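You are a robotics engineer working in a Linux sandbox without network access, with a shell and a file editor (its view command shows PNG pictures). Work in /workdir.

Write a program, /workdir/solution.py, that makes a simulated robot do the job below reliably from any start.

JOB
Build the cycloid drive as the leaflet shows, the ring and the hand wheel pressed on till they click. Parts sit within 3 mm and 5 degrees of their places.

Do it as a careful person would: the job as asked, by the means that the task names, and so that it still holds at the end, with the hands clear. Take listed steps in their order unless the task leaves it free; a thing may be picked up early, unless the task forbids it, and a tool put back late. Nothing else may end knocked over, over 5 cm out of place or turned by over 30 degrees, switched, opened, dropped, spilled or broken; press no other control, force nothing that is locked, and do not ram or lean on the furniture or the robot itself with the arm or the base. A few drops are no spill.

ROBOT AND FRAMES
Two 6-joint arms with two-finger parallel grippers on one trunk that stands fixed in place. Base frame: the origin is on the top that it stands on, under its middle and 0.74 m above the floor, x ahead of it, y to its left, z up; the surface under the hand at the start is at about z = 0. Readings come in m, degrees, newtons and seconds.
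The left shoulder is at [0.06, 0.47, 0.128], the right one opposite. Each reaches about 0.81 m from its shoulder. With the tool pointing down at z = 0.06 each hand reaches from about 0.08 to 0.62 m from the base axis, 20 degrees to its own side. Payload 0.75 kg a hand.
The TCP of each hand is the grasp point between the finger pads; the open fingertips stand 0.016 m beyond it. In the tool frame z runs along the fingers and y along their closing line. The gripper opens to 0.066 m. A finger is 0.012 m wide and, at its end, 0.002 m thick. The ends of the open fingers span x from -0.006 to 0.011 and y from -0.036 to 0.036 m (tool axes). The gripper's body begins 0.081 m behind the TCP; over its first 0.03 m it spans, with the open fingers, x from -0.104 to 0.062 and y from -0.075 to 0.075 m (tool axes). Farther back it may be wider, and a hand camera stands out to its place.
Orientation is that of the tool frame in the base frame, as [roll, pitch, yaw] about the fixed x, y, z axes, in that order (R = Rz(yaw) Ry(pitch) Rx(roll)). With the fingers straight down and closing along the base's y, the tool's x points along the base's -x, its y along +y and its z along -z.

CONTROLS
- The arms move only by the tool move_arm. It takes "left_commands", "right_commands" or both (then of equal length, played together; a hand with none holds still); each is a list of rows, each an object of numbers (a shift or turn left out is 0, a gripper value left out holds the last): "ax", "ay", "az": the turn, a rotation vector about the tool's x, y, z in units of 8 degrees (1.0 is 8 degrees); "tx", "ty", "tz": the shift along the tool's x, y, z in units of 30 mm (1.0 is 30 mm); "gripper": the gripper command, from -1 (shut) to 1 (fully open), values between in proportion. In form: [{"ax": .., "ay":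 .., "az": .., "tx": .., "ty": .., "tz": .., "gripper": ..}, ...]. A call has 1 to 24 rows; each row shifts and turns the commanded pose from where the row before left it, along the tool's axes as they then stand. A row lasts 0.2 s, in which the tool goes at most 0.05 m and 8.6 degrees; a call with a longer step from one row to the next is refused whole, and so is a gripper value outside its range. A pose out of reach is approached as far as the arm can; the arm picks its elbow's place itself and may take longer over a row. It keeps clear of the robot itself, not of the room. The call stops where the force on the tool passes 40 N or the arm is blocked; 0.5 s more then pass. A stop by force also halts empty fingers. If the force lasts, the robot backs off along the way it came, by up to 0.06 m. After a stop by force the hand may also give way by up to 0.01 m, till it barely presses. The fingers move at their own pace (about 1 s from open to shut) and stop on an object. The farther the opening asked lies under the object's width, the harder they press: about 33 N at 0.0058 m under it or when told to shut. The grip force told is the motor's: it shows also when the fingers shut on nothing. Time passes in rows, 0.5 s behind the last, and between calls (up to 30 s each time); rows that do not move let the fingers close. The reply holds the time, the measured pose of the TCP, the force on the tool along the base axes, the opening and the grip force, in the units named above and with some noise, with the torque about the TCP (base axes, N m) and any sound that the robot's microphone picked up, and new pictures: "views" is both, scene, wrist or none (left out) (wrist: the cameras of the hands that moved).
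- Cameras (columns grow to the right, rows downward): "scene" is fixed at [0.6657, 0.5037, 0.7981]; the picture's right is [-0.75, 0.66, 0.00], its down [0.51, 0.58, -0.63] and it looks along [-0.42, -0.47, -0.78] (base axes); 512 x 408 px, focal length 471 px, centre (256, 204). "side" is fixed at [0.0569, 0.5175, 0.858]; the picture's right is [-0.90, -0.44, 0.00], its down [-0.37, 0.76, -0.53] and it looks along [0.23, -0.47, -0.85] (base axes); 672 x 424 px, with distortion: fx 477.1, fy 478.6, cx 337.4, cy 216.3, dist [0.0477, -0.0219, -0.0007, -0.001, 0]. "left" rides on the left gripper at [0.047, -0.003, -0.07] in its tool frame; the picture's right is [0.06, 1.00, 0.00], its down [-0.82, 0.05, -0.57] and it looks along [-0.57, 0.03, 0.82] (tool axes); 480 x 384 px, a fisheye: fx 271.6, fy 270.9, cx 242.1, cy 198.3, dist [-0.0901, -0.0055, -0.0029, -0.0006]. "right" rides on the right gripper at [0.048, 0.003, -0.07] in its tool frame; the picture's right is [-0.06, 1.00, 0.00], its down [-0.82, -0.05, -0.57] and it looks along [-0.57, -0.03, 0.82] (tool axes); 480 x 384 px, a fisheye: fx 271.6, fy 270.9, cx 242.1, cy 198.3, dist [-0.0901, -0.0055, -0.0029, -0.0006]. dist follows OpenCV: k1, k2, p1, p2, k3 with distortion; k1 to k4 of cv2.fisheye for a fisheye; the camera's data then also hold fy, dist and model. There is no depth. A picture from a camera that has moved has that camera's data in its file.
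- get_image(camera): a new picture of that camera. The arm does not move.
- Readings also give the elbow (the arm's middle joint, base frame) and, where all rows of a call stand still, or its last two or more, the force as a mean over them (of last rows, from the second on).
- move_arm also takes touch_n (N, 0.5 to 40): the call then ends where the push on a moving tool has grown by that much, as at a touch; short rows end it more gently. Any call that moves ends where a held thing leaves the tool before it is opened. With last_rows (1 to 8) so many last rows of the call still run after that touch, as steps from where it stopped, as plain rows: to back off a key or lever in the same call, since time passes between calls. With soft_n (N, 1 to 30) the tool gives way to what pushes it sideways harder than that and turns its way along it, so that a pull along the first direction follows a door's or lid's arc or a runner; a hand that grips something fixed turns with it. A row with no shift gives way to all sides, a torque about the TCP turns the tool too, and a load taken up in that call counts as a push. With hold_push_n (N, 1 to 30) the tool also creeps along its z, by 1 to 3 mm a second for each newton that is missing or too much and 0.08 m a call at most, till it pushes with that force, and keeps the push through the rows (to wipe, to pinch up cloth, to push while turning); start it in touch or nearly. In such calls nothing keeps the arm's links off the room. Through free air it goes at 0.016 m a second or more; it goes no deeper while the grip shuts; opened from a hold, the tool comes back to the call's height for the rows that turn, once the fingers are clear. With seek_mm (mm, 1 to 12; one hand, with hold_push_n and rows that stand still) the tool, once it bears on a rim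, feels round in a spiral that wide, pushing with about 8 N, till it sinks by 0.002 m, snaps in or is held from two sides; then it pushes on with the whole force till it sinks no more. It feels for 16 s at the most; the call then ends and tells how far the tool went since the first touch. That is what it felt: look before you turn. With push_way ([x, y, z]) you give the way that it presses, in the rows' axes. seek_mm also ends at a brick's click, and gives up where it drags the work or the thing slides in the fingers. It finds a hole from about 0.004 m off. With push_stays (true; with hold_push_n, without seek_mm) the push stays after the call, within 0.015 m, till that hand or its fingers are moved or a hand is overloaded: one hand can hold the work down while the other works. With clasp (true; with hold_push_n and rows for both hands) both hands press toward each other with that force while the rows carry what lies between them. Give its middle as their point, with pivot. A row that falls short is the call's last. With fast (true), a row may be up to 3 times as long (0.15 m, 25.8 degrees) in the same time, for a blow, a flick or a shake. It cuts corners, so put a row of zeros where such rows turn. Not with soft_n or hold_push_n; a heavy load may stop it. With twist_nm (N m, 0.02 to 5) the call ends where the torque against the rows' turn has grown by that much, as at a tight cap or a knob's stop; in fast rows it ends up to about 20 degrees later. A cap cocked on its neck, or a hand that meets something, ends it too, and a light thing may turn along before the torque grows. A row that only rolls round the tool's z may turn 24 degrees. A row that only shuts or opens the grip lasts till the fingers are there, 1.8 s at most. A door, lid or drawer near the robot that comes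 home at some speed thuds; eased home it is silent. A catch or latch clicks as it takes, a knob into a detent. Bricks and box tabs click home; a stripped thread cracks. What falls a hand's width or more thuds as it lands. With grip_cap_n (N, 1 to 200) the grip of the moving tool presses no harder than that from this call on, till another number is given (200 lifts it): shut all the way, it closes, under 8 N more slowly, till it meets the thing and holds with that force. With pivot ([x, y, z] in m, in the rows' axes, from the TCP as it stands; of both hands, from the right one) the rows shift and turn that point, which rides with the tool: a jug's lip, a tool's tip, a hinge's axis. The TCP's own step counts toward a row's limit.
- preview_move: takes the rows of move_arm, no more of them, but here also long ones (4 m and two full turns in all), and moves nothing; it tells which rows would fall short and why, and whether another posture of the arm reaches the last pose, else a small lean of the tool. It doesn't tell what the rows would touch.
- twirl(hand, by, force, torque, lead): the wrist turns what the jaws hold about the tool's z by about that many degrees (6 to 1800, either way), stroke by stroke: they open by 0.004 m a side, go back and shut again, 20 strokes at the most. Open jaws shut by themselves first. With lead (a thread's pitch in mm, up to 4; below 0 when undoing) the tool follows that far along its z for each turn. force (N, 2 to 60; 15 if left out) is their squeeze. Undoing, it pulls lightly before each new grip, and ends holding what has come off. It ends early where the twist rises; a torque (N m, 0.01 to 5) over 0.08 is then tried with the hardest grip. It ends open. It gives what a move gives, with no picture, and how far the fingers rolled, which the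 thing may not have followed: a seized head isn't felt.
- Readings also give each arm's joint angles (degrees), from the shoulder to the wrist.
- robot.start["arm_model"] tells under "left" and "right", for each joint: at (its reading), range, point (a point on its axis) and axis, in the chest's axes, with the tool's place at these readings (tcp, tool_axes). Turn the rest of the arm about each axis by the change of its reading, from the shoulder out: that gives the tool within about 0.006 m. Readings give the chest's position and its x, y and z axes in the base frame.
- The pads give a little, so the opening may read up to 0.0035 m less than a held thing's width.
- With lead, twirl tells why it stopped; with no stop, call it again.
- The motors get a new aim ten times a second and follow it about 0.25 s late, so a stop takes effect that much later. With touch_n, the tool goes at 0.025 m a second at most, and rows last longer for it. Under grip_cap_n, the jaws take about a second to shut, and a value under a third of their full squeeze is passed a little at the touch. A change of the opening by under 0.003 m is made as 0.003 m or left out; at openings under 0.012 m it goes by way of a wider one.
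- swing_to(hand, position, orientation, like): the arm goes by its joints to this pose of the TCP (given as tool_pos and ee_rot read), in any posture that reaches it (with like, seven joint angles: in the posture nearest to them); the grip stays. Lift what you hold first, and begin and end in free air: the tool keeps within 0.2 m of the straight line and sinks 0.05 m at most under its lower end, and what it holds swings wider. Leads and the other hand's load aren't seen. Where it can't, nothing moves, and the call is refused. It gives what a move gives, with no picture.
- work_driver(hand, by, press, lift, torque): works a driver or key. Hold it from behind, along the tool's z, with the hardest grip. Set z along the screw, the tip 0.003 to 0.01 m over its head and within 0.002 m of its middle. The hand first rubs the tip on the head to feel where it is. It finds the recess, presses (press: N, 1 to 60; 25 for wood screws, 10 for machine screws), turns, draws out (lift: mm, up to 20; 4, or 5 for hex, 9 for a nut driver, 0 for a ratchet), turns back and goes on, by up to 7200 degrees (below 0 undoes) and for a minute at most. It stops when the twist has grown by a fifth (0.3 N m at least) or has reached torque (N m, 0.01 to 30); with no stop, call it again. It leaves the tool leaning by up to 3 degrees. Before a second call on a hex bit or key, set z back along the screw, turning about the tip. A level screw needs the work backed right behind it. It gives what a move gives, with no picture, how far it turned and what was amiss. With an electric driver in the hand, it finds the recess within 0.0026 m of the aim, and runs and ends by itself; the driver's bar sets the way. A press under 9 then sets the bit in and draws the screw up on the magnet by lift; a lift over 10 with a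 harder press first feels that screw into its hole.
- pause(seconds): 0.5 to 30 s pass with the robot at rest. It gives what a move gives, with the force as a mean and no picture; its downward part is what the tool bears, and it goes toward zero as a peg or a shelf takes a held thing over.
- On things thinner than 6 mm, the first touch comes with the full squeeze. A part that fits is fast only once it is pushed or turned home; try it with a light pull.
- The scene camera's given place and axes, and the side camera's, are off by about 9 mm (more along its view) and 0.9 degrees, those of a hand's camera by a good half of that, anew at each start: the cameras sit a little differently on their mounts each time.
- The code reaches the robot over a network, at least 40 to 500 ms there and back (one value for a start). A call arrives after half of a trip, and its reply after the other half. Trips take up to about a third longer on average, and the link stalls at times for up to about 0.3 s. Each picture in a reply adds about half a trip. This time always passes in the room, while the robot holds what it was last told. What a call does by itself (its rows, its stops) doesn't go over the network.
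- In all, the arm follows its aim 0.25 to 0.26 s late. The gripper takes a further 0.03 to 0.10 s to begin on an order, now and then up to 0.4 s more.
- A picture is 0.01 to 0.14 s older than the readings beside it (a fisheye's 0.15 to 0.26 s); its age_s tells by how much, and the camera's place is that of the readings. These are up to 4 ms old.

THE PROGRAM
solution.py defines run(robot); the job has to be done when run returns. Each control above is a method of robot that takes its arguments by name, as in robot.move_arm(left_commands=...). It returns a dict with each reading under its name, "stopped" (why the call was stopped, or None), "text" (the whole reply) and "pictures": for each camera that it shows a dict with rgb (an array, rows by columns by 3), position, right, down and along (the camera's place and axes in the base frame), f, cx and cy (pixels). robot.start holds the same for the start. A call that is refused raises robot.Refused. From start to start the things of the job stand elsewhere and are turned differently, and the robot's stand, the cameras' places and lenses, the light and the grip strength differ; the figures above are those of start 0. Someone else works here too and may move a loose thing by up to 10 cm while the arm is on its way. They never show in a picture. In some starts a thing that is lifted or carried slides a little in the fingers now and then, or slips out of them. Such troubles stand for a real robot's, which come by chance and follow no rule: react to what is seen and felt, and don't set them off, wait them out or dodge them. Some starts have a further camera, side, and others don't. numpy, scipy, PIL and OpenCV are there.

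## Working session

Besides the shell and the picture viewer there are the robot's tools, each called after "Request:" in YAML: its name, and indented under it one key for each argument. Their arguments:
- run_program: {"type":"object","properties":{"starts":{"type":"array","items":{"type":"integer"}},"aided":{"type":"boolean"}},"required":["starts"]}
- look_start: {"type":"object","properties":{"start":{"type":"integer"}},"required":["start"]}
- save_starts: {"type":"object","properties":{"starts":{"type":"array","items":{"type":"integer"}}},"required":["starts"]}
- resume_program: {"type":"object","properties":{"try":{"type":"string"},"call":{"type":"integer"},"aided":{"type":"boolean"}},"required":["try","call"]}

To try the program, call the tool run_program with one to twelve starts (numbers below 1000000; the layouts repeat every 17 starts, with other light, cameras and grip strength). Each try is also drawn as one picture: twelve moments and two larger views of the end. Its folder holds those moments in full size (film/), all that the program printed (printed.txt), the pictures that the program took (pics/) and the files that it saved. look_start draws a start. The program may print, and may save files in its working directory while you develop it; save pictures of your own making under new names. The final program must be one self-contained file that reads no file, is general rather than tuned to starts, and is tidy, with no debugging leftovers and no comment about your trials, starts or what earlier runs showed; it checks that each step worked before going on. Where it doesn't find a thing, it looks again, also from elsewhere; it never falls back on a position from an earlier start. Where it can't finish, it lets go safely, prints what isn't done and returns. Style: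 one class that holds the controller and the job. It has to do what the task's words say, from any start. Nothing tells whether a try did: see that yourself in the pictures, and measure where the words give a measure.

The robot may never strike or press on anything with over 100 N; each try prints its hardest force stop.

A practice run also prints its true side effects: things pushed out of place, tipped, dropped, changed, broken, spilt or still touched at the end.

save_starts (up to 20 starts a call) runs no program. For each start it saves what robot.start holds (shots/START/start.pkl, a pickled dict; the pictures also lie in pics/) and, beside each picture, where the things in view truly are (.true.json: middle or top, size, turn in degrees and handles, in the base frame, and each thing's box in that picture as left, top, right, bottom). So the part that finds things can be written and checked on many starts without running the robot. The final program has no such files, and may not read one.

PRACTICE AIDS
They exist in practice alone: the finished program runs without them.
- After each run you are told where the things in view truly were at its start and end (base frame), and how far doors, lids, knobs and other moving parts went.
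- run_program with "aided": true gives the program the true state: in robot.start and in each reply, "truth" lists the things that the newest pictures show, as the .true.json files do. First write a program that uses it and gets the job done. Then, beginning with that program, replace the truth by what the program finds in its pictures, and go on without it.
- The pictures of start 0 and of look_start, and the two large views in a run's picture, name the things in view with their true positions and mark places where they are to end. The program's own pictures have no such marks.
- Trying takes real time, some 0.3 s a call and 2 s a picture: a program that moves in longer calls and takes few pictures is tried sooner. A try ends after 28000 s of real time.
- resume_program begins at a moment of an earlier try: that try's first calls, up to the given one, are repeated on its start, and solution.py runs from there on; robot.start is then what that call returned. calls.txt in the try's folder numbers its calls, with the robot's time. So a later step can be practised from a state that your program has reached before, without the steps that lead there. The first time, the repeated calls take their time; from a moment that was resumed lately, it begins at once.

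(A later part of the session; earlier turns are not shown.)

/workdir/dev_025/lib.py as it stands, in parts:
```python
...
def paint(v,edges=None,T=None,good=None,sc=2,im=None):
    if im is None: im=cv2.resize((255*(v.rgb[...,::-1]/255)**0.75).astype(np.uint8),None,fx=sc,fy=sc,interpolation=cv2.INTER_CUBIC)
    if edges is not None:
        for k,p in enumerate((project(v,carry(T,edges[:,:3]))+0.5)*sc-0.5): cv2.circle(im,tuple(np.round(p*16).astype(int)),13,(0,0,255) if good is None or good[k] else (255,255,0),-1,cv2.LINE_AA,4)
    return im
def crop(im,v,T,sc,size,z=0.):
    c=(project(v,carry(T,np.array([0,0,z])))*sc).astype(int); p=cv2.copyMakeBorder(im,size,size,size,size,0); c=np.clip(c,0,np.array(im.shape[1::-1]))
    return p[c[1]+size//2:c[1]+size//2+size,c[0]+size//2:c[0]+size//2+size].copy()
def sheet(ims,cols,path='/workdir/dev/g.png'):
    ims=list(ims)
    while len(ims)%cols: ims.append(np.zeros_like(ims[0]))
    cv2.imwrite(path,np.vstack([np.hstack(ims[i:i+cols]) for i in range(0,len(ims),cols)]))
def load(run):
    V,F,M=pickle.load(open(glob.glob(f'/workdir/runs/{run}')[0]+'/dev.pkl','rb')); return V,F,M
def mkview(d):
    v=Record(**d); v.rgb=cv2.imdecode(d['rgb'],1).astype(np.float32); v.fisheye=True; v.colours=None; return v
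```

```bash
cd /workdir && sed -n 214,246p runs/034_start165/log.txt | cut -c1-250; echo; sed -n 207,240p runs/034_start169/log.txt | cut -c1-250
```

```text
[353 651s] PICK cam right cost 0.7 [240.2  -9.7   0. ] yaw -81.8 tilt 0.0 lean 0 to [345. -34.  10.]
[358 664s]   fit#103 acc cam v85 0.97/74 d [ 0.67  0.56  0.02 -0.   -0.09  3.85] [240.3  -9.8   0. ] yaw -71.9 tilt 0.1 TRUE [241. -14.   0.] yaw -74.0 tilt 0
[360 667s]   settle True 1 [ 0.65  0.95 -0.96] [ 0.15  0.18 -0.06]
[361 668s]   fit#104 acc cam v86 0.88/83 d [ 0.01  0.14  0.1  -0.03 -0.03 -1.11] [240.4  -9.8   0.1] yaw -73.1 tilt 0.0 TRUE [241. -14.   0.] yaw -74.0 tilt 0
[362 670s]   settle True 1 [ 0.27  0.66 -0.25] [-0.02  0.15  0.05]
[363 672s]   lower hand push 5: [ 0.93  0.1  -4.13] F [0.7, 2.2, 0.4] 
[364 674s]   settle True 1 [ 0.31  0.59 -0.62] [ 0.08  0.14 -0.01]
[365 675s]   fit#105 acc cam v87 0.90/98 d [ 0.01  0.01  0.18 -0.04  0.02 -0.17] [240.4  -9.8   0.2] yaw -73.3 tilt 0.0 TRUE [241. -14.   0.] yaw -74.0 tilt 0
[367 677s]   fit#106 held cam v88 0.77/60 d [ 0.08 -0.12  0.12 -0.03 -0.17 -0.19] [240.3  -9.4   0.4] yaw -73.5 tilt 0.2 TRUE [241. -14.   0.] yaw -74.0 tilt 0
[368 680s] picked True 0.0109
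[372 689s]   fit#107 held cam v89 0.72/60 d [-0.05 -0.11  0.17 -0.39  0.35 -0.22] [345.2 -33.5  48.1] yaw 85.4 tilt 0.6 TRUE [345. -32.  47.] yaw 85.0 tilt 1
[372 689s]   fit#108 acc base v89 0.84/220 d [ 0.42  0.08  0.75 -0.1  -0.15 -0.26] [344.8 -33.3   0.7] yaw 85.4 tilt 0.2 TRUE [344. -35.   0.] yaw 85.0 tilt 0
[373 690s]   settle True 1 [-0.23 -0.62 -1.37] [-0.2  -0.08  0.07]
[374 691s]   fit#109 held cam v90 0.83/70 d [ 0.27 -0.21  0.53 -0.6  -1.33 -0.52] [341.  -34.2  26.9] yaw 84.1 tilt 15.6 TRUE [343. -34.  33.] yaw 85.0 tilt 1
[374 691s]   fit#110 acc base v90 0.84/197 d [ 0.1  -0.26  0.68 -0.11 -0.    0.02] [345.1 -33.3   0.7] yaw 85.4 tilt 0.1 TRUE [344. -35.   0.] yaw 85.0 tilt 0
[377 697s]   settle True 3 [-0.37  0.1  -0.58] [-0.2   0.27 -0.18]
[378 700s]   lower cam push 5: [-0.07  0.08 -4.35] F [0.5, 2.3, 0.1] 
[380 704s]   lower cam push 3: [ 3.41  0.08 13.17] F [-1.2, -0.5, 11.4] 
[385 712s]   fit#111 acc base v91 0.80/289 d [ 0.02  0.2   0.66 -0.17 -0.04  0.13] [344.9 -33.2   0.7] yaw 85.5 tilt 0.2 TRUE [344. -35.   0.] yaw 85.0 tilt 0
[385 712s]   fit#112 insp cam v91 0.00/75 d [ 0.  0.  0. -0. -0.  0.] [344.8 -33.2  10.6] yaw 85.5 tilt 0.1 TRUE [329.   0.   4.] yaw -2.0 tilt 98
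[385 712s] INSPECT cam None
[388 719s]   fit#113 acc base v92 0.76/285 d [-0.14 -0.14  0.76 -0.03  0.07 -0.1 ] [344.9 -33.4   0.8] yaw 85.4 tilt 0.1 TRUE [344. -35.   0.] yaw 85.0 tilt 0
[388 719s]   fit#114 insp cam v92 0.00/81 d [0. 0. 0. 0. 0. 0.] [344.9 -33.4  10.7] yaw 85.4 tilt 0.1 TRUE [329.   0.   4.] yaw -2.0 tilt 98
[388 719s] INSPECT cam None
[391 726s]   fit#115 acc base v93 0.79/290 d [ 0.05  0.52  1.07 -0.33 -0.03  0.01] [344.4 -33.3   1.1] yaw 85.4 tilt 0.3 TRUE [344. -35.   0.] yaw 85.0 tilt 0
[391 726s]   fit#116 insp cam v93 0.00/54 d [ 0.  0.  0.  0. -0. -0.] [344.2 -33.3  11. ] yaw 85.4 tilt 0.3 TRUE [329.   0.   4.] yaw -2.0 tilt 98
[391 726s] INSPECT cam None
[395 736s]   fit#117 acc base v94 0.76/292 d [ 0.55 -0.83  0.52 -0.02 -0.21  0.04] [345.2 -32.9   0.5] yaw 85.5 tilt 0.2 TRUE [344. -35.   0.] yaw 85.0 tilt 0
[395 736s]   fit#118 insp cam v94 0.00/59 d [ 0.  0.  0.  0. -0.  0.] [345.1 -32.9  10.5] yaw 85.5 tilt 0.2 TRUE [329.   0.   4.] yaw -2.0 tilt 98
[395 736s] INSPECT cam None
[395 736s] TROUBLE the cam is not at its seat in ['finish', 'finish']
[398 741s] CHECKPOINT
[398 741s] EXAMINE cam [345.13 -32.9 ] from v95

[334 585s] PICK cam right cost 5.0 [ 289.  -133.9    0. ] yaw 6.9 tilt 0.0 lean 21 to [375.  50.  11.]
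[340 599s]   fit#101 acc cam v85 0.96/94 d [ 1.48 -0.23 -0.19  0.08  0.    8.74] [ 288.2 -134.9   -0.2] yaw 27.7 tilt 0.1 TRUE [ 289. -128.    0.] yaw 29.0 tilt 0
[342 603s]   settle True 1 [ 1.17 -0.62  0.38] [ 0.   -0.16 -0.05]
[343 604s]   fit#102 acc cam v86 0.89/96 d [ 0.08 -0.03  0.06  0.04 -0.04 -0.18] [ 288.4 -134.9    0.1] yaw 28.0 tilt 0.1 TRUE [ 289. -128.    0.] yaw 29.0 tilt 0
[343 604s]   settle True 0 [ 1.01 -0.5   1.13] [ 0.02 -0.12 -0.38]
[345 609s]   lower hand push 5: [ 0.06  0.23 -4.35] F [-0.4, -1.4, -1.2] 
[347 612s]   settle True 2 [-0.14  0.63 -0.16] [0.27 0.2  0.01]
[348 613s]   fit#103 acc cam v87 0.87/100 d [ 0.25  0.2   0.09  0.06 -0.05  0.09] [ 288.5 -134.7    0.1] yaw 28.1 tilt 0.1 TRUE [ 289. -128.    0.] yaw 29.0 tilt 0
[350 615s]   fit#104 held cam v88 0.81/69 d [ 0.22 -0.01  0.13 -0.2  -0.68  0.26] [ 288.4 -134.2    0.2] yaw 28.4 tilt 0.7 TRUE [ 289. -127.    0.] yaw 29.0 tilt 0
[351 617s] picked True 0.0106
[355 626s]   fit#105 held cam v89 0.67/75 d [-0.33 -1.33  0.16 -0.41  0.22 -1.07] [373.4  49.6  46.4] yaw -107.7 tilt 0.6 TRUE [368.  53.  45.] yaw -130.0 tilt 1
[355 626s]   fit#106 acc base v89 0.76/199 d [ 0.88  0.12 -0.67 -0.09 -0.05 -0.06] [374.6  49.1  -0.7] yaw -106.8 tilt 0.1 TRUE [370.  55.   0.] yaw -106.0 tilt 0
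[356 627s]   settle True 1 [-0.64 -0.72  0.37] [-0.39 -0.03  0.19]
[357 628s]   fit#107 held cam v90 0.70/74 d [-0.14 -0.03  0.01 -0.65  1.02 -0.78] [373.2  47.3  34. ] yaw -107.4 tilt 0.9 TRUE [368.  51.  33.] yaw -129.0 tilt 1
[357 628s]   fit#108 acc base v90 0.81/178 d [ 0.02 -0.09 -0.34  0.05  0.03 -0.03] [374.5  49.2  -0.3] yaw -106.8 tilt 0.1 TRUE [370.  55.   0.] yaw -106.0 tilt 0
[363 636s]   settle True 6 [0.31 0.07 0.09] [ 0.06 -0.01 -0.1 ]
[364 639s]   lower cam push 5: [ 2.21 -0.27  0.99] F [-0.2, -0.2, 2.2] 
[365 643s]   lower cam push 8: [ 3.94 -0.01  0.98] F [0.2, 1.5, 3.7] 
[368 647s]   settle True 2 [0.56 0.43 1.28] [ 0.15 -0.04 -0.02]
[369 648s]   fit#109 held cam v91 0.79/70 d [ 1.41 -0.1   0.09 -0.89 -2.18 -1.08] [373.7  46.9  35. ] yaw -107.9 tilt 2.2 TRUE [368.  51.  34.] yaw -129.0 tilt 3
[369 648s]   fit#110 acc base v91 0.79/178 d [ 0.23 -0.09  0.06 -0.22  0.06  0.1 ] [374.4  49.    0.1] yaw -106.7 tilt 0.2 TRUE [370.  55.   0.] yaw -106.0 tilt 0
[374 655s]   settle True 5 [-0.07 -0.59  0.8 ] [-0.25 -0.14 -0.16]
[375 658s]   lower cam push 5: [-0.24  1.07 -3.54] F [-3.6, -2.8, -1.2] 
[378 664s]   lower cam push 3: [0.12 0.83 0.81] F [-0.4, -0.5, 5.6] 
[383 671s]   fit#111 acc base v92 0.85/237 d [-0.11  0.06  0.31 -0.13  0.06 -0.14] [374.5  49.1   0.3] yaw -106.8 tilt 0.1 TRUE [370.  55.   0.] yaw -106.0 tilt 0
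[383 671s]   fit#112 insp cam v92 0.90/98 d [ -0.15  -0.17   0.14  -0.75   0.32 -15.49] [374.4  49.2  10.4] yaw -122.3 tilt 0.9 TRUE [368.  52.  10.] yaw -127.0 tilt 0
[383 671s] INSPECT cam None
[386 675s]   fit#113 acc base v93 0.82/275 d [ 0.12 -0.14  0.21 -0.29 -0.07  0.03] [374.4  49.    0.2] yaw -106.8 tilt 0.3 TRUE [370.  55.   0.] yaw -106.0 tilt 0
[386 675s]   fit#114 insp cam v93 0.94/100 d [ -0.02  -0.32   0.27  -0.81   0.11 -11.41] [374.1  49.1  10.5] yaw -118.2 tilt 1.1 TRUE [368.  52.  10.] yaw -127.0 tilt 0
[386 675s] INSPECT cam [-0.  -0.3  0.3] yaw -11.4 tilt 0.8
[389 681s]   fit#115 acc base v94 0.89/282 d [-0.24 -0.11  0.7  -0.03  0.04  0.16] [374.3  49.3   0.7] yaw -106.6 tilt 0.0 TRUE [370.  55.   0.] yaw -106.0 tilt 0
[389 681s]   fit#116 insp cam v94 0.89/84 d [ -0.63  -0.27   0.12  -0.89   0.9  -11.38] [374.3  49.9  10.7] yaw -118.0 tilt 1.3 TRUE [368.  52.  10.] yaw -127.0 tilt 0
[389 681s] INSPECT cam [-0.6 -0.3  0.1] yaw -11.4 tilt 1.3
[389 681s] DONE cam False TRUE [368.  52.  10.] yaw -127.0 tilt 0 cam TRUE [368.  52.  10.] yaw -127.0 tilt 0 base TRUE [370.  55.   0.] yaw -106.0 tilt 0
```

```bash
cd /workdir && sed -n 274,425p runs/034_start169/log.txt | cut -c1-200 | grep -vE "settle" | head -100; cat dev/lib.py
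```

```text
[431 752s] PICK disc right cost 4.6 [ 392.1 -110.7    9. ] yaw -8.1 tilt 0.0 lean 14 to [374.  47.  11.]
[436 763s]   fit#131 acc disc v104 0.92/523 d [-0.83  0.13 -1.02  0.06  0.11 -2.21] [ 390.4 -111.1    8. ] yaw -8.2 tilt 0.1 TRUE [ 387. -105.    9.] yaw -67.0 tilt 0
[439 768s]   fit#132 acc disc v105 0.91/442 d [-0.03 -0.15 -0.68  0.06  0.16  0.04] [ 390.5 -111.2    8.3] yaw -8.2 tilt 0.2 TRUE [ 387. -105.    9.] yaw -67.0 tilt 0
[442 773s]   lower hand push 5: [2.14 0.35 1.84] F [-0.9, -0.4, 5.9] 
[444 780s]   lower hand push 8: [4.24 0.04 1.76] F [0.8, 0.5, 7.8] 
[447 784s]   fit#133 acc disc v106 0.13/451 d [-0.12  0.02  1.48  0.25 -0.18  0.  ] [ 390.5 -111.    10.5] yaw -8.2 tilt 0.3 TRUE [ 390. -101.    9.] yaw -67.0 tilt 0
[448 786s] picked False 0.0508
[448 786s] PICK disc right cost 5.2 [ 390.6 -111.1    8.5] yaw -8.2 tilt 0.2 lean 14 to [374.  47.  11.]
[451 793s]   fit#134 acc disc v107 0.90/522 d [-0.89 -0.42 -0.42 -0.09 -0.05 -2.13] [ 393.9 -107.6    8.6] yaw -8.1 tilt 0.1 TRUE [ 390. -101.    9.] yaw -67.0 tilt 0
[455 798s]   fit#135 acc disc v108 0.90/458 d [ 0.13  0.04 -0.21 -0.01  0.05 -0.04] [ 394.  -107.6    8.8] yaw -8.2 tilt 0.0 TRUE [ 390. -101.    9.] yaw -67.0 tilt 0
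[457 802s]   lower hand push 5: [-0.35 -0.14 -3.04] F [0.5, 0.5, 0.6] 
[461 808s]   fit#136 acc disc v109 0.91/439 d [-0.51  0.04 -0.22  0.04 -0.08 -0.26] [ 393.5 -107.4    8.8] yaw -8.4 tilt 0.1 TRUE [ 390. -101.    9.] yaw -68.0 tilt 0
[463 810s]   fit#137 held disc v110 0.90/423 d [ 0.53 -0.19  0.25  0.   -1.07 -0.18] [ 393.8 -107.     9.2] yaw -8.6 tilt 1.1 TRUE [ 390. -101.    8.] yaw -68.0 tilt 1
[464 812s] picked True 0.0443
[467 818s]   fit#138 held disc v111 0.94/417 d [ 0.27  0.06 -0.06  0.1  -1.36 -0.24] [373.6  48.3  68. ] yaw 13.1 tilt 1.5 TRUE [369.  55.  67.] yaw -46.0 tilt 1
[467 818s]   fit#139 acc base v111 0.80/163 d [ 1.17  0.2  -0.26 -0.02 -0.1  -0.08] [374.5  48.9  -0.3] yaw -106.7 tilt 0.1 TRUE [370.  55.   0.] yaw -106.0 tilt 0
[469 821s]   fit#140 held disc v112 0.94/417 d [ 0.06  0.01  0.04 -0.15 -0.38 -0.05] [371.9  44.1  32.2] yaw 13.0 tilt 0.4 TRUE [367.  50.  32.] yaw -46.0 tilt 0
[469 821s]   fit#141 acc base v112 0.86/216 d [ 0.12 -0.01  0.36 -0.06  0.17 -0.04] [374.5  48.9   0.4] yaw -106.7 tilt 0.2 TRUE [370.  55.   0.] yaw -106.0 tilt 0
[474 830s]   lower disc push 5: [ 0.53 -0.44 -6.82] F [-0.6, -1.0, -0.2] 
[477 834s]   fit#142 held disc v113 0.91/416 d [ 0.14  0.05 -0.08  0.09 -0.74 -0.08] [373.5  44.3  24.9] yaw 13.0 tilt 0.7 TRUE [369.  51.  24.] yaw -46.0 tilt 1
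[477 834s]   fit#143 acc base v113 0.86/220 d [ 0.23  0.15  0.46 -0.06  0.14  0.05] [374.6  48.6   0.5] yaw -106.7 tilt 0.2 TRUE [370.  55.   0.] yaw -106.0 tilt 0
[480 840s]   lower disc push 5: [1.34 0.77 2.81] F [-3.2, -5.8, -1.6] 
[482 846s]   lower disc push 8: [ 2.34  0.41 -0.49] F [1.0, 1.1, 3.5] 
[486 851s]   fit#144 held disc v114 0.92/415 d [ 0.09  0.02 -0.04  0.    0.    0.14] [373.   44.6  23.5] yaw 13.6 tilt 0.1 TRUE [369.  51.  23.] yaw -46.0 tilt 0
[486 851s]   fit#145 acc base v114 0.86/219 d [ 0.06 -0.16  0.19 -0.1   0.16  0.03] [374.3  48.7   0.2] yaw -106.7 tilt 0.2 TRUE [370.  55.   0.] yaw -106.0 tilt 0
[492 861s]   lower disc push 5: [ 1.01  0.33 -0.09] F [-2.5, -2.3, 1.0] 
[493 864s]   lower disc push 8: [ 1.85  0.2  -0.07] F [-1.9, -3.8, -0.9] 
[496 868s]   fit#146 held disc v115 0.94/416 d [ 0.14 -0.   -0.02 -0.05 -0.6   0.01] [372.7  44.4  25.9] yaw 13.3 tilt 0.8 TRUE [368.  51.  25.] yaw -46.0 tilt 1
[496 868s]   fit#147 acc base v115 0.87/221 d [ 0.19  0.03  0.01 -0.1   0.08  0.03] [374.4  48.5   0. ] yaw -106.7 tilt 0.1 TRUE [370.  55.   0.] yaw -106.0 tilt 0
[505 884s]   lower disc push 5: [1.16 0.05 0.39] F [0.1, -1.0, 0.2] 
[506 887s]   lower disc push 8: [2.14 0.29 3.19] F [-2.6, -4.5, -1.1] 
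[510 893s]   fit#148 held disc v116 0.93/420 d [ 0.16  0.01 -0.1   0.08 -0.73 -0.01] [373.5  44.   24.5] yaw 13.2 tilt 1.1 TRUE [369.  51.  24.] yaw -46.0 tilt 1
[510 893s]   fit#149 acc base v116 0.85/219 d [ 0.21 -0.06  0.18 -0.08  0.07  0.05] [374.4  48.5   0.2] yaw -106.6 tilt 0.1 TRUE [370.  55.   0.] yaw -106.0 tilt 0
[516 903s]   lower disc push 5: [1.22 0.49 2.48] F [-4.3, -5.7, -1.0] 
[517 906s]   lower disc push 8: [1.82 0.13 5.05] F [-4.4, -6.4, -1.1] 
[525 916s]   fit#150 held disc v117 0.94/421 d [ 0.13 -0.01 -0.05 -0.11 -0.7   0.  ] [372.9  45.4  26.7] yaw 13.4 tilt 0.9 TRUE [369.  52.  26.] yaw -46.0 tilt 1
[525 916s]   fit#151 acc base v117 0.87/220 d [ 0.15 -0.2   0.25 -0.09  0.09  0.06] [374.2  48.5   0.2] yaw -106.6 tilt 0.1 TRUE [370.  55.   0.] yaw -106.0 tilt 0
[530 925s]   lower disc push 5: [1.25 0.12 3.07] F [-0.8, -2.1, 1.0] 
[531 928s]   lower disc push 8: [1.56 0.09 4.49] F [-4.0, -7.2, -1.1] 
[534 932s]   fit#152 held disc v118 0.92/421 d [ 0.08  0.   -0.02 -0.02 -0.37 -0.02] [372.5  44.3  24.5] yaw 13.4 tilt 0.4 TRUE [368.  51.  25.] yaw -46.0 tilt 0
[534 932s]   fit#153 acc base v118 0.84/217 d [ 0.18  0.   -0.02 -0.12  0.07  0.06] [374.4  48.4  -0. ] yaw -106.6 tilt 0.1 TRUE [370.  55.   0.] yaw -106.0 tilt 0
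[539 941s]   lower disc push 5: [2.06 0.06 0.97] F [-2.0, -5.0, -2.3] 
[540 944s]   lower disc push 8: [2.63 0.11 4.09] F [-4.5, -7.2, -0.4] 
[546 952s]   fit#154 held disc v119 0.94/421 d [ 0.1   0.03 -0.03  0.   -0.42  0.08] [373.   44.2  26. ] yaw 13.6 tilt 0.9 TRUE [369.  51.  26.] yaw -46.0 tilt 1
[546 952s]   fit#155 acc base v119 0.87/219 d [ 0.04  0.13 -0.01 -0.1   0.1   0.02] [374.5  48.4  -0. ] yaw -106.6 tilt 0.1 TRUE [370.  55.   0.] yaw -106.0 tilt 0
[559 974s]   lower disc push 5: [2.44 0.24 7.28] F [-2.8, -6.1, -0.5] 
[561 981s]   lower disc push 8: [4.05 0.07 6.65] F [-1.6, -5.2, -0.8] 
[564 985s]   fit#156 held disc v120 0.94/429 d [ 0.29  0.07  0.02  0.52 -1.64  0.01] [373.3  44.2  25.8] yaw 13.5 tilt 1.9 TRUE [369.  51.  25.] yaw -46.0 tilt 2
[564 985s]   fit#157 acc base v120 0.87/217 d [ 0.14  0.17 -0.13 -0.05  0.03  0.  ] [374.6  48.3  -0.1] yaw -106.7 tilt 0.1 TRUE [370.  55.   0.] yaw -106.0 tilt 0
[571 998s]   lower disc push 5: [ 1.77  0.07 -0.03] F [2.6, 3.4, 6.4] 
[572 1001s]   lower disc push 8: [2.14 0.08 5.48] F [-4.5, -8.2, -0.3] 
[577 1007s]   fit#158 held disc v121 0.94/429 d [ 0.01 -0.02 -0.01 -0.06  0.03  0.01] [373.3  44.7  26.4] yaw 13.3 tilt 0.2 TRUE [369.  51.  27.] yaw -46.0 tilt 0
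[577 1007s]   fit#159 acc base v121 0.86/219 d [-0.23 -0.01  0.08 -0.06  0.1   0.09] [374.5  48.7   0.1] yaw -106.6 tilt 0.1 TRUE [370.  55.   0.] yaw -106.0 tilt 0
[582 1016s]   lower disc push 5: [ 0.47  0.23 -0.3 ] F [0.6, 1.8, 7.2] 
[583 1019s]   lower disc push 8: [0.84 0.18 2.25] F [-5.7, -9.9, -0.6] 
[586 1022s]   fit#160 held disc v122 0.94/428 d [-0.01  0.   -0.02  0.08 -0.04 -0.04] [373.5  45.2  23.1] yaw 13.3 tilt 0.3 TRUE [369.  52.  23.] yaw -46.0 tilt 0
[586 1022s]   fit#161 acc base v122 0.86/216 d [-0.19  0.17  0.26 -0.05  0.06  0.09] [374.7  48.6   0.3] yaw -106.6 tilt 0.1 TRUE [370.  55.   0.] yaw -106.0 tilt 0
[597 1040s]   lower disc push 5: [0.73 0.3  1.28] F [-2.2, -3.2, 1.6] 
[599 1046s]   lower disc push 8: [ 1.16  0.07 -0.7 ] F [-2.3, -3.7, 2.6] 
[603 1051s]   fit#162 held disc v123 0.93/428 d [-0.01 -0.01  0.05 -0.05  0.12  0.05] [372.4  44.7  22.5] yaw 13.4 tilt 0.2 TRUE [368.  51.  22.] yaw -46.0 tilt 0
[603 1051s]   fit#163 acc base v123 0.86/215 d [-0.16  0.2   0.13 -0.07  0.1   0.06] [374.7  48.6   0.1] yaw -106.6 tilt 0.1 TRUE [370.  55.   0.] yaw -106.0 tilt 0
[607 1058s]   lower disc push 5: [ 0.88  0.26 -0.81] F [0.5, 2.0, 7.2] 
[608 1061s]   lower disc push 8: [ 2.06 -0.44  2.68] F [-2.8, -5.2, 0.4] 
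[611 1065s]   fit#164 held disc v124 0.92/430 d [ 0.03  0.01 -0.02 -0.01 -0.1  -0.03] [371.5  43.3  22.5] yaw 13.7 tilt 0.4 TRUE [367.  50.  22.] yaw -46.0 tilt 0
[611 1065s]   fit#165 acc base v124 0.85/215 d [ 1.64 -0.18  0.06 -0.1   0.09 -0.19] [373.9  47.    0.1] yaw -106.8 tilt 0.1 TRUE [369.  54.   0.] yaw -106.0 tilt 0
[625 1089s]   lower disc push 5: [ 3.97 -0.55  9.87] F [0.6, 0.7, 0.3] 
[627 1096s]   lower disc push 8: [ 1.93 -0.85  0.93] F [-2.1, -2.7, 0.4] 
[637 1108s]   fit#166 held disc v125 0.95/429 d [ 0.09  0.   -0.02 -0.03 -0.58 -0.02] [372.1  42.3  28.4] yaw 13.1 tilt 1.0 TRUE [368.  49.  28.] yaw -46.0 tilt 1
[637 1108s]   fit#167 acc base v125 0.86/216 d [ 1.65 -0.3  -0.04 -0.05  0.06 -0.23] [373.7  46.9  -0. ] yaw -106.9 tilt 0.1 TRUE [369.  54.   0.] yaw -106.0 tilt 0
[650 1128s]   lower disc push 5: [0.3  0.18 2.96] F [-2.9, -3.8, -0.3] 
[652 1135s]   lower disc push 8: [ 2.15  0.45 -0.29] F [2.2, 2.6, 8.4] 
[655 1139s]   fit#168 held disc v126 0.94/429 d [-0.04 -0.02  0.06 -0.06  0.15 -0.02] [372.9  41.6  24.7] yaw 13.1 tilt 0.2 TRUE [369.  48.  25.] yaw -46.0 tilt 0
[655 1139s]   fit#169 acc base v126 0.85/217 d [ 2.38 -0.25 -0.05 -0.09  0.04 -0.28] [373.5  46.1  -0.1] yaw -106.9 tilt 0.1 TRUE [369.  53.   0.] yaw -106.0 tilt 0
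[669 1163s]   lower disc push 5: [0.86 1.02 0.32] F [-3.0, -4.5, -1.3] 
[670 1166s]   lower disc push 8: [1.6  0.82 0.07] F [0.5, 1.4, -0.2] 
[675 1173s]   fit#170 held disc v127 0.93/431 d [-0.02  0.01  0.09  0.04  0.18 -0.01] [373.1  41.7  23.1] yaw 12.9 tilt 0.4 TRUE [369.  48.  23.] yaw -46.0 tilt 0
[675 1173s]   fit#171 acc base v127 0.87/216 d [ 2.15 -0.24  0.13 -0.08  0.03 -0.3 ] [373.5  46.1   0.1] yaw -107.0 tilt 0.1 TRUE [369.  53.   0.] yaw -106.0 tilt 0
[680 1182s]   lower disc push 5: [0.53 1.12 1.71] F [-5.4, -7.9, -2.3] 
[682 1188s]   lower disc push 8: [1.21 1.24 0.14] F [-5.6, -6.9, -0.8] 
[689 1197s]   fit#172 held disc v128 0.94/428 d [-0.03 -0.03  0.02 -0.14  0.05  0.02] [372.7  43.2  25.7] yaw 13.1 tilt 0.2 TRUE [368.  50.  26.] yaw -46.0 tilt 0
[689 1197s]   fit#173 acc base v128 0.85/218 d [ 2.08 -0.15 -0.07 -0.06  0.09 -0.26] [373.6  46.1  -0.1] yaw -107.0 tilt 0.1 TRUE [369.  53.   0.] yaw -106.0 tilt 0
[699 1213s]   lower disc push 5: [-0.48  0.12  1.64] F [-6.7, -11.5, 0.7] 
[700 1216s]   lower disc push 8: [ 0.28 -0.09  2.05] F [-5.8, -8.1, -0.6] 
[705 1222s]   fit#174 held disc v129 0.93/423 d [ 1.15  0.16  0.54  1.05 -8.13  0.06] [372.6  43.8  24.2] yaw 13.0 tilt 8.5 TRUE [368.  50.  17.] yaw -46.0 tilt 9
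[705 1222s]   fit#175 acc base v129 0.86/217 d [ 1.83 -0.09  0.09 -0.06  0.05 -0.28] [373.7  46.2   0.1] yaw -107.0 tilt 0.1 TRUE [369.  53.   0.] yaw -106.0 tilt 0
[718 1243s]   lower disc push 5: [-8.51 -1.04  4.3 ] F [0.1, -0.2, 11.5] 
[720 1250s]   lower disc push 8: [-7.59 -1.36 -5.22] F [2.0, 0.6, 0.5] 
[721 1252s]   lower disc push 3: [-7.98 -0.26  1.76] F [-1.6, -3.1, 0.3] 
[726 1259s]   fit#176 acc base v130 0.86/270 d [ 7.35  0.18  1.07  0.26 -0.02 -2.18] [371.7  39.1   1.1] yaw -109.2 tilt 0.3 TRUE [365.  43.   0.] yaw -109.0 tilt 0
[726 1259s]   fit#177 insp disc v130 0.91/443 d [-1.96  0.46 -0.31  0.16  0.2   4.71] [368.5  36.   10.7] yaw 15.5 tilt 0.0 TRUE [362.  39.  10.] yaw -44.0 tilt 0
[726 1259s] INSPECT disc [-2.   0.5 -0.3] yaw 4.7 tilt 0.3
[729 1266s]   fit#178 acc base v131 0.81/272 d [ 3.44 -1.56  0.41 -0.06 -0.01 -0.35] [369.1  36.5   0.4] yaw -109.5 tilt 0.1 TRUE [365.  43.   0.] yaw -109.0 tilt 0
[729 1266s]   fit#179 insp disc v131 0.87/393 d [-1.52  0.59 -0.4   0.22 -0.11  4.86] [366.3  33.5  10. ] yaw 15.4 tilt 0.3 TRUE [362.  39.  10.] yaw -44.0 tilt 0
[729 1266s] INSPECT disc [-1.5  0.6 -0.4] yaw 4.9 tilt 0.2
[734 1278s]   fit#180 acc base v132 0.85/240 d [-0.75 -0.1   1.23  0.1   0.03  0.11] [369.3  37.2   1.2] yaw -109.4 tilt 0.1 TRUE [365.  43.   0.] yaw -109.0 tilt 0
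[737 1284s]   fit#181 acc base v133 0.85/232 d [ 0.05  0.    0.85  0.06  0.   -0.03] [369.2  37.2   0.9] yaw -109.4 tilt 0.1 TRUE [365.  43.   0.] yaw -109.0 tilt 0
[740 1290s]   fit#182 acc base v134 0.81/236 d [ 0.26  0.28  0.94  0.08 -0.07  0.03] [369.4  36.9   0.9] yaw -109.4 tilt 0.1 TRUE [365.  43.   0.] yaw -109.0 tilt 0
[744 1301s]   fit#183 acc base v135 0.83/233 d [ 0.03  0.39  0.91  0.08 -0.21 -0.06] [369.6  37.    0.9] yaw -109.5 tilt 0.2 TRUE [365.  43.   0.] yaw -109.0 tilt 0
[744 1301s] CAMTURN -18.0 TRUE [362.  40.  10.] yaw -127.0 tilt 0 TRUE [365.  43.   0.] yaw -109.0 tilt 0
[747 1304s]   fit#184 acc base v136 0.88/240 d [-0.04  0.3   0.95  0.28 -0.06  0.03] [369.9  37.    0.9] yaw -109.4 tilt 0.3 TRUE [365.  43.   0.] yaw -109.0 tilt 0
import pickle,json,glob,sys,time
exec(open('/workdir/dev/p1_tools.py').read()+open('/workdir/dev/p2_parts.py').read())
np.set_printoptions(precision=3,suppress=True,linewidth=170)
NAMES={'drive base':'base','roller':'roller','eccentric cam':'cam','cam bearing':'bearing','lobed disc':'disc','output flange':'flange','pin ring':'ring','hand wheel':'wheel','leaflet':'leaflet'}
def truth_of(s):
    out={}
    for f in glob.glob(f'/workdir/shots/{s%17}/pics/*.true.json'):
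        for t in json.load(open(f))['things']:
            if t['name'] in NAMES: out[(NAMES[t['name']],tuple(t['centre']))]=t
    return out
def paint(v,edges=None,T=None,good=None,sc=2,im=None):
    if im is None: im=cv2.resize((255*(v.rgb[...,::-1]/255)**0.75).astype(np.uint8),None,fx=sc,fy=sc,interpolation=cv2.INTER_CUBIC)
    if edges is not None:
        for k,p in enumerate((project(v,carry(T,edges[:,:3]))+0.5)*sc-0.5): cv2.circle(im,tuple(np.round(p*16).astype(int)),13,(0,0,255) if good is None or good[k] else (255,255,0),-1,cv2.LINE_AA,4)
    return im
def crop(im,v,T,sc,size,z=0.):
    c=(project(v,carry(T,np.array([0,0,z])))*sc).astype(int); p=cv2.copyMakeBorder(im,size,size,size,size,0); c=np.clip(c,0,np.array(im.shape[1::-1]))
    return p[c[1]+size//2:c[1]+size//2+size,c[0]+size//2:c[0]+size//2+size].copy()
def sheet(ims,cols,path='/workdir/dev/g.png'):
    ims=list(ims)
    while len(ims)%cols: ims.append(np.zeros_like(ims[0]))
    cv2.imwrite(path,np.vstack([np.hstack(ims[i:i+cols]) for i in range(0,len(ims),cols)]))
def load(run):
    V,F,M=pickle.load(open(glob.glob(f'/workdir/runs/{run}')[0]+'/dev.pkl','rb')); return V,F,M
def mkview(d):
    v=Record(**d); v.rgb=cv2.imdecode(d['rgb'],1).astype(np.float32); v.fisheye=True; v.colours=None; return v
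```

```bash
cd /workdir && cat > dev/t30.py <<'EOF'
exec(open('/workdir/dev/lib.py').read())
ims=[]
for run,ids in (('034_start165',(106,107,109)),('034_start169',(104,105,107))):
    V,F,M=load(run)
    for i in ids:
        f=F[i]; v=mkview(V[f['view']]); im=paint(v,f['edges'],f['T'],f['good'],sc=4)
        ims.append(crop(im,v,f['T'],4,520,0.02))
sheet(ims,3)
EOF
python3 dev/t30.py; sed -n 136,153p dev/p4_job.py; sed -n 300,436p dev/p1_tools.py
```

```text
        outline = outline_in(view, whole(thing.kind))
        doubt = spread(0.8, 0.8, 1.5, 2 if thing.kind.period else 0.1)
        fits = [fit_pose(view, outline, to_camera @ thing.in_hand, doubt, (7, 5, 3, 2, 2))]
        if not fits[0] or fits[0].share < 0.75:
            slid = []
            for swing in np.arange(-24, 25, 4) * DEG:
                T = to_camera @ pose(TIP, (0, swing, 0)) @ pose(-TIP) @ thing.in_hand
                shifts = lattice(np.arange(-6, 7) * MM, [0], np.arange(-4, 9) * MM) @ (view.mount @ T)[:3, :3]
                edges = outline(T)
                if len(edges) >= 14:
                    scores = edge_scores(view, edges, T, shifts, 1.5)
                    slid.append((scores.max(), T @ pose(shifts[scores.argmax()])))
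            for _, T in sorted(slid, key=lambda entry: -entry[0])[:3]:
                fits.append(fit_pose(view, outline, T, doubt, (5, 3, 2, 2)))
        fit = max(filter(None, fits), key=lambda fit: fit.share + 0.12 * (fit is fits[0]), default=None)
        return self.accept_hold(view, fit)

    def accept_hold(self, view, fit):
    for solid in shape:
        enters, leaves = np.sort(([solid.foot, solid.top] - points[:, 2:]) / climb).clip(0.35 * MM).T
        steps = np.linspace(enters, np.minimum(leaves, enters + 0.05), 12)
        hit |= covers(solid, points[:, :2] + steps[..., None] * way[:, :2]).any(0) & (enters < leaves)
    return hit


def edges_of(shape, eye):
    """The shape's edges as the eye sees them: rows of point, direction, outward way and hue."""
    rows, up = [], np.array([0, 0, 1.])
    for solid in shape:
        facing = ((eye - solid.points) * solid.out).sum(1)
        near, over, under = facing > 0, eye[2] > solid.top, eye[2] < solid.foot
        endwise = up * (not over)
        own = [np.zeros((0, 12))]
        for edge, chosen, z, out, hue in (('t', near != over, solid.top, solid.out + endwise, solid.hue),
                                          ('c', near & over, solid.top, solid.out, LIGHT),
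                                          ('s', near & over, solid.top, solid.out, solid.hue),
                                          ('b', near != under, solid.foot, solid.out - endwise, solid.hue)):
            if edge in solid.edges:
                own.append(np.c_[solid.points + z * up, solid.along, out, np.tile(hue, (len(near), 1))][chosen])
        if 'v' in solid.edges:
            here, then = facing[:solid.rim], np.roll(facing[:solid.rim], -1)
            for i in np.nonzero(here * then < 0)[0]:
                share = here[i] / (here[i] - then[i])
                point = (1 - share) * solid.points[i] + share * solid.points[(i + 1) % solid.rim]
                own += [np.r_[point + z * up, up, solid.out[i], solid.hue][None]
                        for z in np.arange(solid.foot + 1.5 * MM, solid.top - MM, 1.5 * MM)]
        own = np.vstack(own)
        if 'o' in solid.edges:
            beside = own[:, :3] + 0.3 * MM * own[:, 6:9]
            backed = hidden([other for other in shape if other is not solid], beside, 2 * beside - eye)
            own = own[~backed | (((eye - own[:, :3]) * own[:, 6:9]).sum(1) > 5 * MM)]
        rows.append(own)
    rows = np.vstack(rows)
    return rows[~hidden(shape, rows[:, :3] + 0.4 * MM * rows[:, 6:9], eye)]


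def finger_edges(gap):
    """The outline of both fingers in the tool frame, in rows like those of edges_of."""
    lines = (((-0.12, 0, 16), (-16.7, 4.54, -30), (-1, -1, 0), np.linspace(0.04, 1, 24)),
             ((9.73, 1.74, 16), (16.5, 16.45, -18), (1, 1, 1), np.linspace(0.04, 1, 24)),
             ((9.73, 0, 16), (-0.12, 0, 16), (0, -1, 1), np.linspace(0.15, 0.85, 6)))
    rows = []
    for side, (start, end, out, shares) in product((-1, 1), lines):
        mirror, way = np.array([1, side, 1]), np.subtract(end, start)
        rows += [np.r_[((start + share * way) * MM + [0, gap / 2 - 0.09 * MM, 0]) * mirror,
                       way / np.linalg.norm(way) * mirror, out * mirror, DARK] for share in shares]
    return np.array(rows)


# One finger as two convex solids, with y counted outward from the face of its tip.
FINGER = [np.array(corners) * MM for corners in (
    [(-0.6, -0.3, 16.4), (10.2, -0.3, 16.4), (-0.6, 2.3, 16.4), (10.2, 2.3, 16.4), (17.5, 3, -18), (17.5, 17.5, -18),
     (-13, 17.5, -18), (-31, 7.5, -66), (-31, 34, -66), (17.5, 7.5, -66), (17.5, 34, -66)],
    [(x, y, z) for x in (-10, 18) for y, z in ((12, -18), (17.5, -18), (60, -52), (60, -81), (12, -81))])]
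FINGER_PLANES = [np.unique(ConvexHull(corners).equations.round(7), axis=0) for corners in FINGER]


def behind_fingers(points, eye, gap):
    """Which points, given like the eye in the tool frame, the fingers hide."""
    hit = np.zeros(points.shape[:-1], bool)
    for side, planes in product((-1, 1), FINGER_PLANES):
        mirror, shift = np.array([1, side, 1]), np.array([0, gap / 2, 0])
        hit |= behind(planes, points * mirror - shift, eye * mirror - shift)
    return hit


# ---------------------------------------------------------------- fitting a shape to a picture

def find_edges(view, edges, T, span):
    """For each edge point: where the picture has it, the direction across it and its contrast."""
    P, along, out, hue = np.hsplit(edges, 4)
    uv = project(view, carry(T, P))
    along = project(view, carry(T, P + 1e-4 * along)) - uv
    along /= np.linalg.norm(along, axis=1)[:, None] + 1e-12
    across = np.c_[along[:, 1], -along[:, 0]]
    across *= np.sign(((project(view, carry(T, P + 1e-4 * out)) - uv) * across).sum(1))[:, None]
    per_pixel = 2 if span < 6 else 1
    offsets = np.arange(-span - 2, span + 2.01, 1 / per_pixel)
    line = uv[:, None] + offsets[:, None] * across[:, None]
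    profile = sum(sample(view.rgb, line + k * along[:, None], cv2.INTER_CUBIC) for k in (-1, 0, 1)) / 3
    profile = (profile * hue[:, None]).sum(2)
    slope = (profile[:, :-2 * per_pixel] - profile[:, 2 * per_pixel:]) / 2
    slope = np.maximum(slope, -0.5 * slope)     # shade can reverse an edge's contrast
    before, middle, after = slope[:, :-2], slope[:, 1:-1], slope[:, 2:]
    offsets = offsets[per_pixel + 1:-per_pixel - 1]
    peaks = np.where((middle >= before) & (middle > after), middle, 0)
    best = np.arange(len(P)), (peaks * np.exp(-0.5 * (offsets / span) ** 2)).argmax(1)
    fraction = 0.5 * (before - after)[best] / np.minimum((before - 2 * middle + after)[best], -1e-6)
    return uv + across * (offsets[best[1]] + fraction.clip(-1, 1) / per_pixel)[:, None], across, peaks[best]


def fit_pose(view, outline, guess, covariance, spans):
    """Fits a thing's pose in the camera's frame to the edges that outline(pose) gives.

    Besides the pose it returns the share of edges found and what the picture alone says:
    a twist x of that pose costs |root @ x + rest|^2. A seventh unknown takes up blur's bias."""
    prior = np.zeros((7, 7))
    prior[:6, :6], prior[6, 6] = np.linalg.inv(covariance), 1 / 0.25 ** 2
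    T, bias = guess, 0.
    for span in spans:
        edges = outline(T)
        if len(edges) < 14:
            return None
        found, across, contrast = find_edges(view, edges, T, span)
        scale = max(0.45, span / 5)
        for _ in range(4):
            P = carry(T, edges[:, :3])
            uv = project(view, P)
            miss = ((uv - found) * across).sum(1) + bias
            pull = np.stack([((project(view, P + 1e-5 * axis) - uv) * across).sum(1) / 1e-5 for axis in T[:3, :3].T], 1)
            J = np.c_[pull, np.cross(edges[:, :3], pull), np.ones(len(P))]
            weight = (contrast > 3) * contrast / (contrast + 6) / (1 + (miss / scale) ** 2) / (1.3 * scale) ** 2
            H, g = J.T @ (weight[:, None] * J), J.T @ (weight * miss)
            step = -np.linalg.solve(H + prior, g + prior @ np.r_[untwist(inv(guess) @ T), bias])
            T, bias = T @ twist(step), bias + step[6]
    g = g + H @ step
    share = H[:6, 6] / (H[6, 6] + prior[6, 6])
    values, vectors = np.linalg.eigh(H[:6, :6] - np.outer(share, H[6, :6]))
    values = np.sqrt(values.clip(1e-3))
    good = (contrast > 3) & (abs(miss) < 1)
    return Record(T=T, edges=edges, good=good, share=good.mean(), root=values[:, None] * vectors.T,
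                  rest=vectors.T @ (g[:6] - share * (g[6] + prior[6, 6] * bias)) / values)


def edge_scores(view, edges, T, shifts, blur):
    """How well the edges suit the picture under each of the shifts, given in the thing's frame."""
    _, across, _ = find_edges(view, edges, T, 1)
    image = cv2.GaussianBlur(view.rgb, (0, 0), blur)
    uv = project(view, carry(T, edges[:, :3] + shifts[:, None]))
    step = sample(image, uv - 1.5 * blur * across) - sample(image, uv + 1.5 * blur * across)
    return np.tanh((step * edges[:, 9:]).sum(2) / 25).mean(1)


def lattice(*axes):
    return np.stack(np.meshgrid(*axes, indexing='ij'), -1).reshape(-1, len(axes))
```

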